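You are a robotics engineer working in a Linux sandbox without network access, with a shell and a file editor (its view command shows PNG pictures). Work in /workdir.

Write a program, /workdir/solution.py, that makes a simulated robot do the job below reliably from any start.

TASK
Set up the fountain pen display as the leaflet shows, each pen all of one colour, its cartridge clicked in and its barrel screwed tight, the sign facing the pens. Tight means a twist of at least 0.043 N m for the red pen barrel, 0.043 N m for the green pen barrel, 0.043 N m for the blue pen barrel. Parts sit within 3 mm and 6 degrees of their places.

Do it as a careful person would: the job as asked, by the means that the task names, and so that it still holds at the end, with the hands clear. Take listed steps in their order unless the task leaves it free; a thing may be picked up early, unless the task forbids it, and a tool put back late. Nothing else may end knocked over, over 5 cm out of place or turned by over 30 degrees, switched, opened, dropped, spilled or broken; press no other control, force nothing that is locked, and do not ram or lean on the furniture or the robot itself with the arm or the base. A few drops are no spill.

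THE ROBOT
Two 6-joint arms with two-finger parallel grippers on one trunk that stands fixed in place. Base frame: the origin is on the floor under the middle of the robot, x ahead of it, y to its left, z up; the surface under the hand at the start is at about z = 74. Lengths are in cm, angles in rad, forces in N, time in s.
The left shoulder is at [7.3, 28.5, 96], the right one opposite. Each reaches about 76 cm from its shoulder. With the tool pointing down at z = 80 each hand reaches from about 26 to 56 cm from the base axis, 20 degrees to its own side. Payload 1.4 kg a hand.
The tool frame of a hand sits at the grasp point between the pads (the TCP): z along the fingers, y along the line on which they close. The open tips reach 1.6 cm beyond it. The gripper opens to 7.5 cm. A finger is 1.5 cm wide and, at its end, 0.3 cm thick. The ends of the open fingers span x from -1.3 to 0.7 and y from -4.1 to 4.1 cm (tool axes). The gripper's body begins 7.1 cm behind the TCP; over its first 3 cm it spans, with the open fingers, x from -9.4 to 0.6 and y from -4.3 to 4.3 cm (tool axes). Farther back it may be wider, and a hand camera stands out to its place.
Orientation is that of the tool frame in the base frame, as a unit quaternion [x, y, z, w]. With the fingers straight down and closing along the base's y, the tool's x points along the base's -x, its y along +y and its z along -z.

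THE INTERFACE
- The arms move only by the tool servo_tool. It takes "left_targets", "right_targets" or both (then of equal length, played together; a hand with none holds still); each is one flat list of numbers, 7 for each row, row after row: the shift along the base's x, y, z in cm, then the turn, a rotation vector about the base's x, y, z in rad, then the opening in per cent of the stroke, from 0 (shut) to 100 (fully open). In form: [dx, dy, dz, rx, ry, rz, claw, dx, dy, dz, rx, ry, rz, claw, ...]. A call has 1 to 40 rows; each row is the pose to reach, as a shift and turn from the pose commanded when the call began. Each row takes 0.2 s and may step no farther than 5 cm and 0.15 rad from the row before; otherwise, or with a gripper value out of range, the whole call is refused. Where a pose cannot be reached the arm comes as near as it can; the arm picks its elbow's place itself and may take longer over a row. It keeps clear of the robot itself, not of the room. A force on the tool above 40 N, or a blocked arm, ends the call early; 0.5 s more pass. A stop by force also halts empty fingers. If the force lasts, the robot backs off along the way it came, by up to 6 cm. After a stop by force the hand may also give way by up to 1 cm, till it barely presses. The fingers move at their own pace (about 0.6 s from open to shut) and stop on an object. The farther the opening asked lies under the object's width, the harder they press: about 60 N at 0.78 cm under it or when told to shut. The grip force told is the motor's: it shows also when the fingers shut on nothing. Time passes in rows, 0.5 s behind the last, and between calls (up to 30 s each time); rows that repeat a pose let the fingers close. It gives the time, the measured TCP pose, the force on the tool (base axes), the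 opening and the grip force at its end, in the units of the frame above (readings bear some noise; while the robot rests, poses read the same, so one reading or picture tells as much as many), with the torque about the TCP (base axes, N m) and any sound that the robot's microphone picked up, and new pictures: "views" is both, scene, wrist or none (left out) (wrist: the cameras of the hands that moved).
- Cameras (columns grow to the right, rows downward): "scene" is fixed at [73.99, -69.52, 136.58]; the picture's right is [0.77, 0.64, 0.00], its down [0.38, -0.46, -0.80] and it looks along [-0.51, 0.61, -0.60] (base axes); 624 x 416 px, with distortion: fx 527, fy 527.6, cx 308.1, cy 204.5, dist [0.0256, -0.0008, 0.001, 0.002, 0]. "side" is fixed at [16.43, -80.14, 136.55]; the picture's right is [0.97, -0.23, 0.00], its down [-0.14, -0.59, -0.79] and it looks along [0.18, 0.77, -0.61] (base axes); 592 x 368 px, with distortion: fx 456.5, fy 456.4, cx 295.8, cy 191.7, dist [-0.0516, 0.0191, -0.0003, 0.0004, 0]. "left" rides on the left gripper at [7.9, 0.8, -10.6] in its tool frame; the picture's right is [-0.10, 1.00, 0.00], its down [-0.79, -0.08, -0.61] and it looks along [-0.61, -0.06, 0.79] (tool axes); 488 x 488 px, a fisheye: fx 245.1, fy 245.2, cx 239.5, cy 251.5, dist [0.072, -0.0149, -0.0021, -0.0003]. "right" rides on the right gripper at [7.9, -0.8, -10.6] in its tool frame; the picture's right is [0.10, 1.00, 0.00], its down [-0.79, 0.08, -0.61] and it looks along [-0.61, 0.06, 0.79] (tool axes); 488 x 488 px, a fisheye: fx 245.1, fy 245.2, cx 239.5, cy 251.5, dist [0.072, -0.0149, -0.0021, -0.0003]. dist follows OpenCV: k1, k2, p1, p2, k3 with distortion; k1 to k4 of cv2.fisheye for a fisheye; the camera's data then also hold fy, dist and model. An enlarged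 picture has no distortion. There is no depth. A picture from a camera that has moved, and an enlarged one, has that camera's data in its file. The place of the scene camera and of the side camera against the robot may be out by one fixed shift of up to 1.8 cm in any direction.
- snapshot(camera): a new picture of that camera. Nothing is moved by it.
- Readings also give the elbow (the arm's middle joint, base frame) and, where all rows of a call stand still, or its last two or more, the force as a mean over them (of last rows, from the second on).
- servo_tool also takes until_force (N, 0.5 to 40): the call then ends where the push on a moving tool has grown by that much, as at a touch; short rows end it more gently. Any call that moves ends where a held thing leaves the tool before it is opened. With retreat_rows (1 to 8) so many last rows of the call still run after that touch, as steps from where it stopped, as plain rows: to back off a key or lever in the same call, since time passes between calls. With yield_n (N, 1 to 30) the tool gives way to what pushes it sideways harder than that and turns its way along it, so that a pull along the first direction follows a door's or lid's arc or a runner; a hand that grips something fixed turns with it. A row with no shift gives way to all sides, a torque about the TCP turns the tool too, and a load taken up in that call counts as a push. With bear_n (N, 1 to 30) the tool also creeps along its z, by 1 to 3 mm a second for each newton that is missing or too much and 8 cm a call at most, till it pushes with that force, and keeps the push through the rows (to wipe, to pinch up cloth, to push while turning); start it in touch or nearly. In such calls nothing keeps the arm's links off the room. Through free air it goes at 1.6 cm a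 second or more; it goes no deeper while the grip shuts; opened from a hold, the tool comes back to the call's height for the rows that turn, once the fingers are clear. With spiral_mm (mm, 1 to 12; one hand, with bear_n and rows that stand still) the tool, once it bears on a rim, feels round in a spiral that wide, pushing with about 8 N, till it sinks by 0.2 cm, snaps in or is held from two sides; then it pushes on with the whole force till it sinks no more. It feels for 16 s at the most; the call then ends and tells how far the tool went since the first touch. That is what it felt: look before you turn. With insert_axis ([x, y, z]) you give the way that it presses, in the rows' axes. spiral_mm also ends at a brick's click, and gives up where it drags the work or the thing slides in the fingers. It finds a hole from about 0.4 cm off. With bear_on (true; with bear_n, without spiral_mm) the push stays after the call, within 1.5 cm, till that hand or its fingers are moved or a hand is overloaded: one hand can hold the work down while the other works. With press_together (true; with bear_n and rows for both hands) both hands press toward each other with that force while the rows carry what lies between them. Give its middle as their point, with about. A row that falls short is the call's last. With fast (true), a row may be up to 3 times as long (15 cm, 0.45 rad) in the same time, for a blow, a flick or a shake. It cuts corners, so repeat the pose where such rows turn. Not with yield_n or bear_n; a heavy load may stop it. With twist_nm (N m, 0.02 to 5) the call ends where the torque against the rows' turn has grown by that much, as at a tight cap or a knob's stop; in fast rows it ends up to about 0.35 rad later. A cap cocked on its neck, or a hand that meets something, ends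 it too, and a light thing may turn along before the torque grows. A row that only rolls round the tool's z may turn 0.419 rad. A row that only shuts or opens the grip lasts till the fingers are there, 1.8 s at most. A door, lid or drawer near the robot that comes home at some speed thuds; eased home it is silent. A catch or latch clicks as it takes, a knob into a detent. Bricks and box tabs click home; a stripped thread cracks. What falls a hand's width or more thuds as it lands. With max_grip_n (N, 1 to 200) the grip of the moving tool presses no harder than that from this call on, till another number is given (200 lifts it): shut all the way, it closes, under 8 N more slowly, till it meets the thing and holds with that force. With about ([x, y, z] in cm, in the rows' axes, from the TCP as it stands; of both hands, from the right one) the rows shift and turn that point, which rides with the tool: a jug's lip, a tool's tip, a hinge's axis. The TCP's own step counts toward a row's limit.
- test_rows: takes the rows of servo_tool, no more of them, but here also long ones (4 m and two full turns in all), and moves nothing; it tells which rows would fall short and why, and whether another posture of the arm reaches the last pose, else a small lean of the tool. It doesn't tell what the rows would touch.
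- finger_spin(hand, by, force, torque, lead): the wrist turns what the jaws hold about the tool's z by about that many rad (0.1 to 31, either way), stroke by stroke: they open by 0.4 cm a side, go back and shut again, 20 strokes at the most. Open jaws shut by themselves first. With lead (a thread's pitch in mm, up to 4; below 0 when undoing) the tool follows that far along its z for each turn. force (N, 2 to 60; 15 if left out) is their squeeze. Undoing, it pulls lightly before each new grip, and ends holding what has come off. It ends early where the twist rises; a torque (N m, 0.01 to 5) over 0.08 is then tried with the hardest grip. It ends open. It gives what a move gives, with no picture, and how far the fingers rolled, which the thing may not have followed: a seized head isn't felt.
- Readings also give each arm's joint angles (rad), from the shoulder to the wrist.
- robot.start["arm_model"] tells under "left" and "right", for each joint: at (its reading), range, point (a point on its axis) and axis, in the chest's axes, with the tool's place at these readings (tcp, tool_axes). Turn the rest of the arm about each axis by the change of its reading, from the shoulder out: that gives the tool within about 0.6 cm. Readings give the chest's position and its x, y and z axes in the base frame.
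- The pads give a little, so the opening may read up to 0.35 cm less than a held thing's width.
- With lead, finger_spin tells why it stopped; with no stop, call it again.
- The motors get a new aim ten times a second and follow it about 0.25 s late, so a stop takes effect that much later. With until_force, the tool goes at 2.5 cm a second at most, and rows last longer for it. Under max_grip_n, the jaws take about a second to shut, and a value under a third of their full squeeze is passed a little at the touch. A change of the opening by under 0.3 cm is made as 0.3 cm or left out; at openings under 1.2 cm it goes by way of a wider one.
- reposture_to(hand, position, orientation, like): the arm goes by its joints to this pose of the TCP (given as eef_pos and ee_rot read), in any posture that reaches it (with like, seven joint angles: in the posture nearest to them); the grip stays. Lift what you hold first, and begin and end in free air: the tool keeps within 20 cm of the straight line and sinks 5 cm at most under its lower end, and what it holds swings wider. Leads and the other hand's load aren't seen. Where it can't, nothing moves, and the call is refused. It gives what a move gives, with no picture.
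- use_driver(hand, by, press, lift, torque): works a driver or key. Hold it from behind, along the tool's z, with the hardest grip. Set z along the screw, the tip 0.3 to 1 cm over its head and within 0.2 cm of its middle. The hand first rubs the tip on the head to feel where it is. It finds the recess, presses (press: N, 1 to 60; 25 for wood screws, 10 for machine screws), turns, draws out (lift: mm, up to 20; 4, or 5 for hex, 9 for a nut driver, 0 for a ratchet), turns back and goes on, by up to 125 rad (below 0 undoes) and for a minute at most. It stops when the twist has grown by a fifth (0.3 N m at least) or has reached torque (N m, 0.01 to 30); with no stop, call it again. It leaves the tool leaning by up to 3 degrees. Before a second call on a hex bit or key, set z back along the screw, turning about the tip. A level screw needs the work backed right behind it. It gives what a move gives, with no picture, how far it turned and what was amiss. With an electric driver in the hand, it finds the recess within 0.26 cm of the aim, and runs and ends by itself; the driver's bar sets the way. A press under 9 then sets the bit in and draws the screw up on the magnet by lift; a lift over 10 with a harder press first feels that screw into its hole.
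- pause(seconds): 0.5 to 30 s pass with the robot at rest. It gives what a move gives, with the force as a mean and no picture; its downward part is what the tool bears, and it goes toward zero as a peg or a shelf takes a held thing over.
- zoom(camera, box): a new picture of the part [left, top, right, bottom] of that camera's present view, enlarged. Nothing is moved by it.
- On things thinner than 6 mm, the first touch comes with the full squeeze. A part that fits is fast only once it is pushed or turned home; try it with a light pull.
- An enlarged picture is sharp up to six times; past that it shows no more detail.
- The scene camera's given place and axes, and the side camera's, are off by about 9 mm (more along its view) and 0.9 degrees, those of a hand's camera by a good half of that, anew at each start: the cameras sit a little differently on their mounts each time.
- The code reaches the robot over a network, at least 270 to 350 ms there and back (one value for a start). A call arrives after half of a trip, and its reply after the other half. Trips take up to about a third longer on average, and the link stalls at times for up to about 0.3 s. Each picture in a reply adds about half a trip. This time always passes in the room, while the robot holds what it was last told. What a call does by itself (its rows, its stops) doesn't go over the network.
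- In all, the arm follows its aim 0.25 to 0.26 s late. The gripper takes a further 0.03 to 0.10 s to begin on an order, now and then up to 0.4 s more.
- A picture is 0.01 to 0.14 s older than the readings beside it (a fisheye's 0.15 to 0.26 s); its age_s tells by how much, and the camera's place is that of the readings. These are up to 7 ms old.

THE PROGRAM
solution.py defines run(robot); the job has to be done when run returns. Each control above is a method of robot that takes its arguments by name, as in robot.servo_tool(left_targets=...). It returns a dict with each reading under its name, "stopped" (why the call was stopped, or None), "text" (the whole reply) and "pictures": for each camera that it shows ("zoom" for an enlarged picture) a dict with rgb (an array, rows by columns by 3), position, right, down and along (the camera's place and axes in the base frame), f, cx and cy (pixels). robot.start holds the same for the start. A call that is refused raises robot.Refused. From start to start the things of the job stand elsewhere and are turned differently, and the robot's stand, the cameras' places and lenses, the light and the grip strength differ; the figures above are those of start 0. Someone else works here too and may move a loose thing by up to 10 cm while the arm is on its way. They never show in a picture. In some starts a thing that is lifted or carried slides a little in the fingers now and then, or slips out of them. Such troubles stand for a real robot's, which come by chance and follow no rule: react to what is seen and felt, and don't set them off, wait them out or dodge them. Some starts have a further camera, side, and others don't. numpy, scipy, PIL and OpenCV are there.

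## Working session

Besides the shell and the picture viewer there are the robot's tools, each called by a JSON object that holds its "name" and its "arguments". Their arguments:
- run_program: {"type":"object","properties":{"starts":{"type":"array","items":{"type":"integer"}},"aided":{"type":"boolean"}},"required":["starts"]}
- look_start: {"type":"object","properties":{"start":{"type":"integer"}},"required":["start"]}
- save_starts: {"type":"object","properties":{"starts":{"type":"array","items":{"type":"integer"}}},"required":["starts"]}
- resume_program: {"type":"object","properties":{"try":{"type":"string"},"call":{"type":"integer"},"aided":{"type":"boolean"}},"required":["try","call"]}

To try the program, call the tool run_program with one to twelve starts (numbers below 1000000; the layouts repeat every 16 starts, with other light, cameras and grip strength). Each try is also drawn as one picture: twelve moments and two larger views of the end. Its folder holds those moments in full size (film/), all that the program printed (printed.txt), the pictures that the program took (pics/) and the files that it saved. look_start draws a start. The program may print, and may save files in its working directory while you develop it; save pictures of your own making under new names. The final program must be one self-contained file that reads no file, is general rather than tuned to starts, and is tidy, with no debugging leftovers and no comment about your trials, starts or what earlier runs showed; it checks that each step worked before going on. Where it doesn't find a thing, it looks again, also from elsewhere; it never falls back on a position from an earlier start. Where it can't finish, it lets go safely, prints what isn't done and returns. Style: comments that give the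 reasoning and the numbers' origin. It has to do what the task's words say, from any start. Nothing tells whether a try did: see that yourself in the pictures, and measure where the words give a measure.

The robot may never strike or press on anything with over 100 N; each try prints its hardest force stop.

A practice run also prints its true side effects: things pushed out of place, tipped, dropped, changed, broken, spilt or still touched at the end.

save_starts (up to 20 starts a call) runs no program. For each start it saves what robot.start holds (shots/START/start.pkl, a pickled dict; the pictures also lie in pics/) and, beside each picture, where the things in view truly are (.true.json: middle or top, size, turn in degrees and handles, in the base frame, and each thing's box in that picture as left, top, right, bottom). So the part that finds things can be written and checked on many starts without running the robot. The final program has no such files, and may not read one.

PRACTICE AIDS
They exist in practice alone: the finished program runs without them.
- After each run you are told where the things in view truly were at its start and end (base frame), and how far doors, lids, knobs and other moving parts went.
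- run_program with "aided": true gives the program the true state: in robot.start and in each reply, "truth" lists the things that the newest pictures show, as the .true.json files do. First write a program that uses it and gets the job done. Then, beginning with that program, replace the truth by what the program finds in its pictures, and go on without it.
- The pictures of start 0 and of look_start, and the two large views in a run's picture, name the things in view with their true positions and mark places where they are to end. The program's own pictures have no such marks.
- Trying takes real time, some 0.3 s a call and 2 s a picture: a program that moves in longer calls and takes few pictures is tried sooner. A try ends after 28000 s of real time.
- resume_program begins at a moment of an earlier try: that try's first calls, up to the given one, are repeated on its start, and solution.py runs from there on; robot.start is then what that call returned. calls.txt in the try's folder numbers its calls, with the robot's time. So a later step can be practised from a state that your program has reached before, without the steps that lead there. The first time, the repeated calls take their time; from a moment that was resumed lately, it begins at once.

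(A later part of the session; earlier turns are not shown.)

```bash
cd /workdir && ls -la . src dev && wc -l src/*.py
```

```text
.:
total 144
drwxr-xr-x  8 agent agent   4096 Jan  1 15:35 .
drwxr-xr-x 22 root  root    4096 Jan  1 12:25 ..
-rwxr-xr-x  1 agent agent    276 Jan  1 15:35 build.sh
drwxr-xr-x  2 agent agent   4096 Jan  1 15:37 dev
drwxr-xr-x  2 agent agent   4096 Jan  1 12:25 pics
drwxr-xr-x 18 agent agent   4096 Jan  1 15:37 runs
drwxr-xr-x 18 agent agent   4096 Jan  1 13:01 shots
-rw-r--r--  1 agent agent 105294 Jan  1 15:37 solution.py
drwxr-xr-x  2 agent agent   4096 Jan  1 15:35 src
drwxr-xr-x  3 agent agent   4096 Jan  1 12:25 start0

dev:
total 22544
drwxr-xr-x 2 agent agent    4096 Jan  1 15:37 .
drwxr-xr-x 8 agent agent    4096 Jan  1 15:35 ..
-rw-r--r-- 1 agent agent  265567 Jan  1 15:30 a.png
-rw-r--r-- 1 agent agent     510 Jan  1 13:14 an1.py
-rw-r--r-- 1 agent agent    1779 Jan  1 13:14 an2.py
-rw-r--r-- 1 agent agent     646 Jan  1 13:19 an3.py
-rw-r--r-- 1 agent agent    1192 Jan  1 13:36 an4.py
-rw-r--r-- 1 agent agent    2035 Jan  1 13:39 an5.py
-rw-r--r-- 1 agent agent    1782 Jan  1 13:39 an6.py
-rw-r--r-- 1 agent agent    1140 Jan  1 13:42 an7.py
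-rw-r--r-- 1 agent agent    2370 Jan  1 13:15 base.py
-rw-r--r-- 1 agent agent  133099 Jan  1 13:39 cal.pkl
-rw-r--r-- 1 agent agent     619 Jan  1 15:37 cmp.py
-rw-r--r-- 1 agent agent    1223 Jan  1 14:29 draw.py
-rw-r--r-- 1 agent agent    1048 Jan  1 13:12 e1.py
-rw-r--r-- 1 agent agent    1936 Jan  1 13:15 e2.py
-rw-r--r-- 1 agent agent    1119 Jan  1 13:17 e3.py
-rw-r--r-- 1 agent agent    1510 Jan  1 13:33 e4.py
-rw-r--r-- 1 agent agent    1126 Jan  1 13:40 e5.py
-rw-r--r-- 1 agent agent    1828 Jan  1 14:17 e6.py
-rw-r--r-- 1 agent agent    5852 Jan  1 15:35 hooks.py
-rw-r--r-- 1 agent agent    2059 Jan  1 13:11 kin.py
-rw-r--r-- 1 agent agent    1398 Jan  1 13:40 kin0.py
-rw-r--r-- 1 agent agent      59 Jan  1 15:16 lay.py
-rw-r--r-- 1 agent agent     670 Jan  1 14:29 lib.py
-rw-r--r-- 1 agent agent      93 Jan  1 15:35 m1.py
-rw-r--r-- 1 agent agent 2736823 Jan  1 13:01 m_left0.png
-rw-r--r-- 1 agent agent 2681893 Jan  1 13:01 m_left1.png
-rw-r--r-- 1 agent agent 2635996 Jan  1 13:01 m_right0.png
-rw-r--r-- 1 agent agent 2704064 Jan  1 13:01 m_right1.png
-rw-r--r-- 1 agent agent 3015400 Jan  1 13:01 m_scene0.png
-rw-r--r-- 1 agent agent 3186822 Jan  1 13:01 m_scene1.png
-rw-r--r-- 1 agent agent 2856934 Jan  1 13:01 m_side0.png
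-rw-r--r-- 1 agent agent 2714043 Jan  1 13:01 m_side1.png
-rw-r--r-- 1 agent agent     624 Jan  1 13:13 mont.py
-rw-r--r-- 1 agent agent    2419 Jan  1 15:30 ov.py
-rw-r--r-- 1 agent agent    1782 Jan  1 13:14 rect.py
-rw-r--r-- 1 agent agent     955 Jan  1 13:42 st0.py
-rw-r--r-- 1 agent agent     191 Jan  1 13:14 truth.py
-rw-r--r-- 1 agent agent    1212 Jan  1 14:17 xarm.py
-rw-r--r-- 1 agent agent     434 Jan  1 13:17 zat.py

src:
total 124
drwxr-xr-x 2 agent agent  4096 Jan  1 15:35 .
drwxr-xr-x 8 agent agent  4096 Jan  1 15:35 ..
-rw-r--r-- 1 agent agent  4462 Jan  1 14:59 10_geom.py
-rw-r--r-- 1 agent agent  4076 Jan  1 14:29 20_kin.py
-rw-r--r-- 1 agent agent 13631 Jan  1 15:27 30_vision.py
-rw-r--r-- 1 agent agent  3563 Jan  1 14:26 35_belief.py
-rw-r--r-- 1 agent agent  7042 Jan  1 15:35 38_hand.py
-rw-r--r-- 1 agent agent 14477 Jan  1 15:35 40_things.py
-rw-r--r-- 1 agent agent  9473 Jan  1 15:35 50_arm.py
-rw-r--r-- 1 agent agent 12882 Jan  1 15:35 60_world.py
-rw-r--r-- 1 agent agent 13750 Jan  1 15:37 70_plan.py
-rw-r--r-- 1 agent agent  8024 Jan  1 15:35 75_look.py
-rw-r--r-- 1 agent agent  7969 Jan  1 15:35 80_skills.py
  147 src/10_geom.py
   74 src/20_kin.py
  273 src/30_vision.py
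   85 src/35_belief.py
  153 src/38_hand.py
  318 src/40_things.py
  192 src/50_arm.py
  235 src/60_world.py
  222 src/70_plan.py
  158 src/75_look.py
  166 src/80_skills.py
 2023 total
```

```bash
cd /workdir && cat src/00*.py src/10_geom.py src/20_kin.py
```

```text
import itertools
import math

import cv2
import numpy as np
from scipy.sparse.csgraph import dijkstra
from scipy.spatial.transform import Rotation

# ----------------------------------------------------------------------------------------------
# Geometry. Lengths in cm; a pose is a 4 x 4 matrix that maps a thing's own frame into another.
# ----------------------------------------------------------------------------------------------

EX, EY, EZ = np.eye(3)
DEG = math.pi / 180


def unit(v):
    v = np.asarray(v, float)
    return v / np.maximum(np.linalg.norm(v, axis=-1, keepdims=True), 1e-12)


def norm(v):
    return float(np.linalg.norm(v))


def wrap(angle, period=2 * math.pi):
    return (angle + period / 2) % period - period / 2


def rot(v):
    return cv2.Rodrigues(np.asarray(v, float))[0]


def rotvec(R):
    half = 0.5 * np.array([R[2, 1] - R[1, 2], R[0, 2] - R[2, 0], R[1, 0] - R[0, 1]])
    sine, cosine = norm(half), (R[0, 0] + R[1, 1] + R[2, 2] - 1) / 2
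    if cosine < -0.9:
        return Rotation.from_matrix(R[:3, :3]).as_rotvec()
    return half * (math.atan2(sine, cosine) / sine if sine > 1e-9 else 1.0)


def pose(R=None, p=(0, 0, 0)):
    T = np.eye(4)
    if R is not None:
        T[:3, :3] = R
    T[:3, 3] = p
    return T


def shift(x=0.0, y=0.0, z=0.0):
    return pose(None, (x, y, z))


def spin(axis, angle):
    """A turn about the x, y or z axis (0, 1, 2) as a pose; a stack of them for many angles."""
    T = np.zeros(np.shape(angle) + (4, 4))
    i, j = (axis + 1) % 3, (axis + 2) % 3
    T[..., axis, axis] = T[..., 3, 3] = 1
    T[..., i, i] = T[..., j, j] = np.cos(angle)
    T[..., j, i] = np.sin(angle)
    T[..., i, j] = -T[..., j, i]
    return T


def upright(x, y, z, yaw):
    return shift(x, y, z) @ spin(2, yaw)


inv = np.linalg.inv


def apply(T, points):
    moved = np.asarray(points, float) @ np.swapaxes(T[..., :3, :3], -1, -2)
    return moved + (T[:3, 3] if T.ndim == 2 else T[..., None, :3, 3])


def yaw_of(T):
    return math.atan2(T[1, 0], T[0, 0])


def lean_of(T):
    """Angle between a pose's z and the vertical."""
    return math.acos(np.clip(T[2, 2], -1, 1))


def swing(a, b):
    """The shortest rotation that takes direction a to direction b."""
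    axis = np.cross(a, b)
    return rot(unit(axis) * math.atan2(norm(axis), np.dot(a, b)))


def nudge(T, step):
    """T shifted by step[:3] and turned by step[3:], both along its own axes."""
    return T @ pose(rot(step[3:]), step[:3])


def gap_between(A, B):
    """The step that nudges pose A onto pose B."""
    D = inv(A) @ B
    return np.r_[D[:3, 3], rotvec(D)]


def blend(A, B, part):
    return nudge(A, gap_between(A, B) * part)


def box_corners(low, high):
    return np.array(list(itertools.product(*zip(low, high))), float)



def variances(*sigmas):
    return np.diag(np.square(sigmas))


def turned_spread(R, spread):
    """The covariance of a step, carried over into other axes."""
    both = np.kron(np.eye(2), R[:3, :3])
    return both @ spread @ both.T


class Boxes:
    """Many boxes at once, each given as (pose, low corner, high corner)."""

    def __init__(self, boxes):
        self.into = inv(np.array([T @ shift(*np.add(low, high) / 2) for T, low, high in boxes]))
        self.half = np.array([np.subtract(high, low) / 2 for _, low, high in boxes])

    def distance(self, points):
        """From each point to the nearest box; negative inside one."""
        flat = points.reshape(-1, 3).astype(np.float32)
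        best = np.full(len(flat), np.inf, np.float32)
        for into, half in zip(self.into.astype(np.float32), self.half.astype(np.float32)):
            x, y, z = np.abs(into[:3, :3] @ flat.T + into[:3, 3:]) - half[:, None]
            outside = np.sqrt(np.maximum(x, 0) ** 2 + np.maximum(y, 0) ** 2 + np.maximum(z, 0) ** 2)
            best = np.minimum(best, np.where(outside > 0, outside, np.maximum(np.maximum(x, y), z)))
        return best.reshape(points.shape[:-1])

    def hide(self, points, eye, margin):
        """Which points cannot be seen from the eye for a box in the way."""
        a = apply(self.into, points)
        way = apply(self.into, eye[None]) - a
        way[np.abs(way) < 1e-9] = 1e-9
        size = (self.half + margin)[:, None]
        near, far = (-size - a) / way, (size - a) / way
        enter, leave = np.minimum(near, far).max(axis=2), np.maximum(near, far).min(axis=2)
        return ((enter < leave) & (leave > 0) & (enter < 1)).any(axis=0)


# ----------------------------------------------------------------------------------------------
# Kinematics. Joint angles are (yaw, shoulder, elbow, pitch, side, roll), the same way round for
# both arms. Every function takes one set of angles or poses, or a stack of them.
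# ----------------------------------------------------------------------------------------------


class Chain:
    """One arm's links, measured off the robot's own arm model."""

    JOINTS = [0, 1, 3, 4, 5, 6]  # the model's third joint is a dummy
    AXES = [2, 1, 1, 1, 0, 2]

    def __init__(self, start, side):
        model = start["arm_model"][side]
        at, ends, point, axis = (np.array(model[k], float)[self.JOINTS] for k in ("at", "range", "point", "axis"))
        self.sign = np.array([axis[0, 2], 1, 1, 1, axis[0, 2], axis[0, 2]])
        self.zero = np.array([0, 0, 0, 0, math.pi / 2, 0])
        self.low, self.high = np.sort((ends.T - self.zero) * self.sign, axis=0)
        q = (at - self.zero) * self.sign
        ahead = np.array([math.cos(q[0]), math.sin(q[0]), 0])
        wrist = point[4] + axis[4] * np.dot(point[5] - point[4], axis[4])
        fore = point[3] - point[2]
        self.base = pose(Rotation.from_matrix(np.array(start["chest axes"]).T).as_matrix(),
                         start["chest position"]) @ shift(*point[0, :2], point[1, 2])
        self.bend = math.atan2(fore @ ahead, fore[2]) - q[1] - q[2]
        self.out, self.upper, self.fore = (point[1] - point[0]) @ ahead, norm(point[2] - point[1]), norm(fore)
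        self.neck = norm(wrist - point[3])
        self.tool = np.array(model["tool_axes"]) @ (np.array(model["tcp"]) - wrist)
        self.links = [np.eye(4), shift(x=self.out), shift(z=self.upper),
                      shift(self.fore * math.sin(self.bend), 0, self.fore * math.cos(self.bend)),
                      shift(z=self.neck), np.eye(4)]

    def frames(self, q):
        """The pose of each joint, and last that of the tool."""
        q, T, out = np.asarray(q, float), self.base, []
        for k, (link, axis) in enumerate(zip(self.links, self.AXES)):
            T = T @ link @ spin(axis, q[..., k])
            out.append(T)
        return out + [T @ shift(*self.tool)]

    def fk(self, q):
        return self.frames(q)[-1]

    def ik(self, T, error=0.0):
        """The angles (elbow up) for tool poses, and their least distance from a limit, in rad.

        The limits hold for the motors, whose angles are less than the links' by `error`.
        """
        T = inv(self.base) @ T
        wrist = T[..., :3, 3] - T[..., :3, :3] @ self.tool
        yaw = np.arctan2(wrist[..., 1], wrist[..., 0])
        M = spin(2, -yaw) @ T
        side = -np.arcsin(np.clip(M[..., 1, 2], -1, 1))
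        pitch = np.arctan2(M[..., 0, 2], M[..., 2, 2]) % (2 * math.pi)
        roll = np.arctan2(M[..., 1, 0], M[..., 1, 1])
        r = np.hypot(wrist[..., 0], wrist[..., 1]) - self.out - self.neck * np.sin(pitch)
        z = wrist[..., 2] - self.neck * np.cos(pitch)
        cosine = (r * r + z * z - self.upper ** 2 - self.fore ** 2) / (2 * self.upper * self.fore)
        fold = np.arccos(np.clip(cosine, -1, 1))
        shoulder = np.arctan2(r, z) - np.arctan2(self.fore * np.sin(fold), self.upper + self.fore * np.cos(fold))
        elbow = fold - self.bend
        q = np.stack([yaw, shoulder, elbow, pitch - shoulder - elbow, side, roll], -1)
        room = np.minimum(q - error - self.low, self.high - q + error).min(axis=-1)
        # A straight elbow is a limit too: near it the arm has no control along its length.
        straight = np.minimum(fold, (q - error)[..., 2] + self.bend)
        return q, np.minimum(room, np.where(cosine > 1, 1 - cosine, 0.5 * straight) - 0.12)

    def jacobian(self, q, point):
        """Motion of a point that rides on the tool (cm), and the tool's turn, for each joint."""
        frames = self.frames(q)
        axes = np.array([T[:3, axis] for T, axis in zip(frames, self.AXES)])
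        return np.vstack([np.cross(axes, point - np.array([T[:3, 3] for T in frames[:6]])).T, axes.T])cat: 'src/00*.py': No such file or directory
```

```bash
cd /workdir && cat src/30_vision.py src/35_belief.py
```

```text
# ----------------------------------------------------------------------------------------------
# Pictures, and fitting a known outline to one.
# ----------------------------------------------------------------------------------------------

# Typical tints as (log R/G, log B/G), with the picture balanced so that the table has its own.
TINTS = {"table": (-0.27, -0.21), "white": (0.0, 0.0), "wood": (0.2, -0.42),
         "red": (0.8, 0.0), "green": (-0.68, -0.56), "blue": (-0.35, 0.55)}
SHADES = list(TINTS) + ["dark", "unseen"]


class View:
    """One picture with its lens. `told` is the camera's pose as the robot reports it."""

    def __init__(self, picture):
        self.rgb = np.asarray(picture["rgb"], np.float32)
        self.size = np.array(self.rgb.shape[1::-1])
        axes = np.array([picture["right"], picture["down"], picture["along"]], float).T
        self.told = pose(Rotation.from_matrix(axes).as_matrix(), picture["position"])
        self.f = np.array([picture["f"], picture.get("fy", picture["f"])], float)
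        self.centre = np.array([picture["cx"], picture["cy"]], float)
        self.dist = None if picture.get("dist") is None else np.asarray(picture["dist"], float)
        self.fisheye = picture.get("model") == "fisheye"
        self.hidden = np.zeros(self.rgb.shape[:2], np.uint8)
        self._blurred = {}

    def pixels(self, points):
        """Points in the camera's frame -> pixels."""
        P = np.asarray(points, float)
        if self.fisheye:
            r = np.maximum(np.hypot(P[..., 0], P[..., 1]), 1e-9)
            t = np.minimum(np.arctan2(r, P[..., 2]), 1.5)
            k1, k2, k3, k4 = self.dist[:4]
            t2 = t * t
            bent = t * (1 + t2 * (k1 + t2 * (k2 + t2 * (k3 + t2 * k4))))
            return P[..., :2] * (bent / r)[..., None] * self.f + self.centre
        u = P[..., :2] / np.maximum(P[..., 2:], 0.05)
        if self.dist is not None:
            k1, k2, p1, p2 = self.dist[:4]
            x, y = u[..., 0], u[..., 1]
            r2 = np.minimum(x * x + y * y, 2.0)
            s = 1 + k1 * r2 + k2 * r2 * r2
            u = np.stack([x * s + 2 * p1 * x * y + p2 * (r2 + 2 * x * x),
                          y * s + p1 * (r2 + 2 * y * y) + 2 * p2 * x * y], -1)
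        return u * self.f + self.centre

    def blurred(self, sigma):
        if sigma not in self._blurred:
            self._blurred[sigma] = cv2.GaussianBlur(self.rgb, (0, 0), sigma)
        return self._blurred[sigma]

    def sample(self, uv, sigma=0.7):
        uv = np.asarray(uv, np.float32)
        grid = uv.reshape(len(uv), -1, 2)
        found = cv2.remap(self.blurred(sigma), grid[..., 0], grid[..., 1], cv2.INTER_LINEAR,
                          borderMode=cv2.BORDER_REPLICATE)
        return found.reshape(uv.shape[:-1] + (3,))

    def shows(self, uv):
        """Which pixels lie in the picture and are not behind the robot."""
        inside = np.all((uv > 2) & (uv < self.size - 3), axis=-1)
        if self.fisheye:
            inside &= np.linalg.norm(uv - self.centre, axis=-1) < 0.6 * self.size[0]
        at = np.clip(uv, 0, self.size - 1).astype(int)
        return inside & (self.hidden[at[..., 1], at[..., 0]] == 0)

    def hide(self, solids, margin):
        """Mark what convex solids (corner lists in the camera's frame) cover, plus a margin."""
        for corners in solids:
            corners = corners[corners[:, 2] > 0.5]
            if len(corners) < 3:
                continue
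            hull = cv2.convexHull(np.clip(self.pixels(corners), -9999, 9999).astype(np.int32))
            cv2.fillConvexPoly(self.hidden, hull, 1)
            rim = margin * self.f[0] / np.linalg.norm(corners, axis=1).mean()
            cv2.polylines(self.hidden, [hull], True, 1, int(min(2 * rim + 2, 200)))

    def shades(self, uv, table):
        """The index in SHADES of what each pixel shows, given the table's colour in this camera."""
        rgb = self.sample(uv)
        level = np.log(rgb + 8) - np.log(table + 8)
        tint = level[..., ::2] - level[..., 1:2] + TINTS["table"]
        found = np.argmin([np.square(tint - typical).sum(axis=-1) for typical in TINTS.values()], axis=0)
        found[rgb.max(axis=-1) < 0.27 * table.max()] = SHADES.index("dark")
        found[~self.shows(uv)] = SHADES.index("unseen")
        return found


# How the colour changes when an edge is crossed outward; ANY accepts every change.
ANY = np.zeros(3)
LIGHTER = unit([1, 1, 1])
LEAVING = {"red": unit([-2, 1, 1]), "green": unit([1, -2, 1]), "blue": unit([1, 1, -2])}


def edge_rows(points, along, outward, change, weight=1.0):
    """An outline is an array with one row per sample: place, tangent, outward, change, weight."""
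    rows = np.zeros((len(points), 13))
    rows[:, :3], rows[:, 3:6], rows[:, 6:9] = points, along, outward
    rows[:, 9:12], rows[:, 12] = change, weight
    return rows


def line_edge(a, b, outward, change, step, weight=1.0):
    a, b = np.asarray(a, float), np.asarray(b, float)
    n = max(2, round(norm(b - a) / step))
    part = (np.arange(n) + 1) / (n + 1)
    return edge_rows(a + np.outer(part, b - a), unit(b - a), outward, change, weight)


def polygon_edge(corners, change, step, weight=1.0):
    corners = np.asarray(corners, float)
    return np.vstack([line_edge(a, b, unit((a + b) / 2 - corners.mean(axis=0)), change, step, weight)
                      for a, b in zip(corners, np.roll(corners, -1, axis=0))])


def circle_edge(centre, radius, change, n, weight=1.0, middle=0.0, span=2 * math.pi, outward=None):
    a = middle + span * ((np.arange(n) + 0.5) / n - 0.5)
    out = np.c_[np.cos(a), np.sin(a), np.zeros(n)]
    return edge_rows(np.asarray(centre, float) + radius * out, np.c_[-out[:, 1], out[:, 0], out[:, 2]],
                     out if outward is None else outward, change, weight)


def near_arc(eye, z, radius, outward, change, weight=1.0):
    """The part of a ring round the z axis that faces the eye."""
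    return circle_edge((0, 0, z), radius, change, 9, weight, math.atan2(eye[1], eye[0]), 2.1, outward)


def flanks(eye, low, high, change, step, weight=1.0):
    """The two sides of a cylinder or cone between rings (z, radius), as seen from the eye."""
    (z0, r0), (z1, r1) = low, high
    touch = (r0 + (r1 - r0) / (z1 - z0) * (eye[2] - z0)) / max(math.hypot(eye[0], eye[1]), 1e-6)
    if abs(touch) > 0.9:
        return np.zeros((0, 13))
    angles = math.atan2(eye[1], eye[0]) + math.acos(touch) * np.array([-1, 1])
    return np.vstack([line_edge(r0 * out + z0 * EZ, r1 * out + z1 * EZ, out, change, step, weight)
                      for out in np.c_[np.cos(angles), np.sin(angles), np.zeros(2)]])


def box_edges(eye, low, high, step, foot=1.0):
    """The edges of a box that show from the eye. Its lower ones, lost in shadow, weigh `foot`."""
    parts = []
    for axis in range(3):
        i, j = (axis + 1) % 3, (axis + 2) % 3
        for si, sj in itertools.product((-1, 1), repeat=2):
            a = np.array(low, float)
            a[i], a[j] = (high if si > 0 else low)[i], (high if sj > 0 else low)[j]
            if si * (eye[i] - a[i]) > 0 or sj * (eye[j] - a[j]) > 0:
                b = a.copy()
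                b[axis] = high[axis]
                parts.append(line_edge(a, b, unit(si * np.eye(3)[i] + sj * np.eye(3)[j]), ANY, step,
                                       foot if b[2] == low[2] else 1.0))
    return np.vstack(parts)


def rectangle(x, y, z, half_x, half_y):
    return np.array([[x - half_x, y - half_y, z], [x + half_x, y - half_y, z],
                     [x + half_x, y + half_y, z], [x - half_x, y + half_y, z]])


def hexagon(x, y, z, across_flats):
    """Its flats face along x."""
    a = math.pi / 6 + np.arange(6) * math.pi / 3
    return np.c_[np.cos(a), np.sin(a), np.zeros(6)] * across_flats / math.sqrt(3) + (x, y, z)


def find_edges(view, uv, normal, change, reach):
    """Along each normal, the two likeliest edges: their offsets (pixels) and strengths."""
    step = 1.0 if reach <= 14 else 2.0 if reach <= 40 else 3.0
    s = np.arange(-math.ceil(reach / step) - 2, math.ceil(reach / step) + 3) * step
    line = uv[:, None] + s[None, :, None] * normal[:, None]
    side = np.c_[-normal[:, 1], normal[:, 0]][:, None] * 1.3 * step
    profile = sum(view.sample(line + k * side, 0.7 * step) for k in (-1, 0, 1)) / 3
    signed = np.any(change != 0, axis=1)[:, None]

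    def slope(values):
        g = values[:, 2:] - values[:, :-2]
        return np.where(signed, np.einsum("nsc,nc->ns", g, change), np.linalg.norm(g, axis=2))

    # Ratios of brightness rank the edges, as they stay the same in shadow. Plain differences
    # place them, as the lens blurs those evenly.
    ratio, plain = slope(np.log(profile + 14)), np.linalg.norm(profile[:, 2:] - profile[:, :-2], axis=2)
    rank = ratio[:, 1:-1]
    peak = (rank >= ratio[:, :-2]) & (rank > ratio[:, 2:]) & (rank > 0.04)
    score = np.where(peak, np.minimum(rank, 0.3) + 0.1 * rank, 0) * np.exp(-0.5 * (s[2:-2] / reach) ** 2)
    offsets, strengths, row = [], [], np.arange(len(uv))
    for _ in range(2):
        k = score.argmax(axis=1)
        strengths.append(np.where(score[row, k] > 0, rank[row, k], 0))
        score[row, k] = 0
        near = np.clip(k[:, None] + np.arange(3), 1, plain.shape[1] - 2)
        j = near[row, np.take_along_axis(plain, near, 1).argmax(axis=1)]
        a, b, c = (plain[row, j + d] for d in (-1, 0, 1))
        offsets.append(s[j + 1] + step * np.clip(0.5 * (c - a) / np.maximum(2 * b - a - c, 1e-6), -1, 1))
    return np.array(offsets).T, np.array(strengths).T


class Fit:
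    """What a picture tells of a pose: `rows @ (step from T) = rest`, each row good to about 1."""

    def __init__(self, T, rows=np.zeros((0, 6)), rest=None, agree=0.0, count=0, seen=0):
        self.T, self.rows, self.rest = T, rows, np.zeros(len(rows)) if rest is None else rest
        self.agree, self.count, self.seen = agree, count, seen

    @property
    def score(self):
        return self.count * self.agree ** 3


def pixel_slopes(view, T, points, normal):
    """How far each sample moves along its normal for a step of the pose."""
    P = apply(T, points)
    here = view.pixels(P)
    pull = np.stack([((view.pixels(P + 1e-3 * axis) - here) * normal).sum(axis=1) for axis in T[:3, :3].T], 1) / 1e-3
    return here, np.c_[pull, np.cross(points, pull)]


def fit_outline(view, outline, prior, spread, guess=None, reach_cm=None, hidden=None):
    """Move a thing's pose in the camera's frame till its outline lies on the picture's edges.

    outline(eye) gives the edges seen from a point of the thing's frame. The pose is expected at
    `prior` with covariance `spread`. hidden(points, eye) tells which samples other things cover.
    """
    T = prior if guess is None else guess
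    # A seventh unknown lets the whole outline swell, as blur and exposure make it do.
    stiffness = np.diag(np.r_[np.zeros(6), 1 / 0.4 ** 2])
    stiffness[:6, :6] = inv(spread + 1e-10 * np.eye(6))
    reach, swell = None, 0.0
    while True:
        eye = inv(T)[:3, 3]
        edges = outline(eye)
        P = apply(T, edges[:, :3])
        uv = view.pixels(P)
        seen = view.shows(uv) & (P[:, 2] > 1)
        if hidden is not None and seen.any():
            seen[seen] = ~hidden(edges[seen, :3], eye)
        if seen.sum() < 8:
            return Fit(T)
        edges, uv, per_cm = edges[seen], uv[seen], view.f[0] / np.median(np.linalg.norm(P[seen], axis=1))
        tangent, outward = (view.pixels(apply(T, edges[:, :3] + 0.01 * edges[:, k:k + 3])) - uv for k in (3, 6))
        normal = unit(np.c_[-tangent[:, 1], tangent[:, 0]])
        normal *= np.where((normal * outward).sum(axis=1) < 0, -1, 1)[:, None]
        finest = max(2.5, 0.05 * per_cm)
        if reach is None:
            J = pixel_slopes(view, T, edges[:, :3], normal)[1]
            likely = 2.5 * math.sqrt(np.percentile(((J @ spread) * J).sum(axis=1), 80))
            reach = max(min(likely, (reach_cm or 1.2) * per_cm, 70), 1.6 * finest)
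        offsets, strengths = find_edges(view, uv, normal, edges[:, 9:12], reach)
        strengths *= view.shows(uv[:, None] + offsets[..., None] * normal[:, None])
        row = np.arange(len(uv))
        for part in (0.5, 0.28, 0.18):
            scale = part * reach
            now, J = pixel_slopes(view, T, edges[:, :3], normal)
            J = np.c_[J, np.ones(len(J))]
            miss = offsets - ((now - uv) * normal).sum(axis=1)[:, None] - swell
            trust = np.minimum(strengths / 0.15, 1) / (1 + (miss / (1.5 * scale)) ** 2) ** 2
            best = trust.argmax(axis=1)
            miss, trust = miss[row, best], trust[row, best]
            # Neighbouring samples share their errors, so each counts for a quarter.
            w = 0.25 * trust * edges[:, 12] / scale ** 2
            info, pull = J.T @ (J * w[:, None]), J.T @ (w * miss)
            step = np.linalg.solve(info + stiffness, pull + stiffness @ np.r_[gap_between(T, prior), -swell])
            T, swell = nudge(T, step[:6]), swell + step[6]
        if reach <= finest:
            break
        reach = max(finest, 0.55 * reach)
    good = (np.abs(miss) < 0.5 * finest) & (strengths[row, best] > 0)
    pull = pull - info @ step - stiffness[6] * swell
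    share = info[:6, 6] / (info[6, 6] + stiffness[6, 6])
    sizes, axes = np.linalg.eigh(info[:6, :6] - np.outer(share, info[6, :6]))
    sizes, axes = np.sqrt(sizes[sizes > 1e-3]), axes[:, sizes > 1e-3]
    return Fit(T, axes.T * sizes[:, None], axes.T @ (pull[:6] - share * pull[6]) / sizes,
               float(np.average(good, weights=edges[:, 12])), int(good.sum()), len(good))


# ----------------------------------------------------------------------------------------------
# One Kalman filter holds everything that is uncertain: the errors of the joints, the cameras'
# places and the things' poses. So a picture of a known thing also corrects the arm that took it.
# ----------------------------------------------------------------------------------------------


class Node:
    """Six numbers in the filter: a pose, or an error for each joint."""

    def __init__(self, value, at):
        self.value, self.at = value, slice(at, at + 6)

    def stepped(self, step):
        return nudge(self.value, step) if self.value.ndim == 2 else self.value + step


class Belief:
    # No outline or lens model is better than this (cm, rad).
    FLOOR = variances(0.012, 0.012, 0.012, 0.002, 0.002, 0.002)

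    def __init__(self):
        self.nodes, self.P = [], np.zeros((0, 0))

    def add(self, value, spread):
        self.nodes.append(Node(value, len(self.P)))
        self.P = np.pad(self.P, (0, 6))
        self.reset(self.nodes[-1], value, spread)
        return self.nodes[-1]

    def reset(self, node, value, spread):
        node.value = value
        self.loosen(node, spread, 0.0)

    def loosen(self, node, spread, keep=1.0):
        """Add doubt, after keeping only a part of the old."""
        self.P[node.at] *= keep
        self.P[:, node.at] *= keep
        self.P[node.at, node.at] += spread

    def slopes(self, read, nodes):
        """The pose that read() gives, and how it steps with each number of the filter."""
        T, H = read(), np.zeros((6, len(self.P)))
        for node in set(nodes):
            value = node.value
            for k, step in enumerate(1e-5 * np.eye(6)):
                node.value = node.stepped(step)
                H[:, node.at.start + k] = gap_between(T, read()) / 1e-5
                node.value = value
        return T, H

    def predict(self, read, nodes):
        T, H = self.slopes(read, nodes)
        return T, H @ self.P @ H.T

    def restate(self, node, read, nodes):
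        """Let a node stand for the pose that read() gives, keeping what is known about it."""
        node.value, H = self.slopes(read, nodes)
        cross = H @ self.P
        self.P[node.at], self.P[:, node.at] = cross, cross.T
        self.P[node.at, node.at] = cross @ H.T

    def surprise(self, read, nodes, fit):
        """How far a fit lies from what is expected, in standard deviations."""
        T, spread = self.predict(read, nodes)
        miss = fit.rest - fit.rows @ gap_between(fit.T, T)
        return math.sqrt(miss @ np.linalg.solve(fit.rows @ (spread + self.FLOOR) @ fit.rows.T + np.eye(len(miss)), miss))

    def update(self, read, nodes, fit):
        noise = np.eye(len(fit.rows)) + fit.rows @ self.FLOOR @ fit.rows.T
        before, total = [node.value for node in self.nodes], np.zeros(len(self.P))
        # The first errors are several degrees, too much for one linear step.
        for _ in range(4):
            T, H = self.slopes(read, nodes)
            H = fit.rows @ H
            gain = np.linalg.solve(H @ self.P @ H.T + noise, H @ self.P).T
            last, total = total, gain @ (fit.rest - fit.rows @ gap_between(fit.T, T) + H @ total)
            for node, value in zip(self.nodes, before):
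                node.value = value
                node.value = node.stepped(total[node.at])
            if np.abs((total - last).reshape(-1, 6)[:, 3:]).max() < 0.01:
                break
        self.P -= gain @ H @ self.P
        self.P = (self.P + self.P.T) / 2
```

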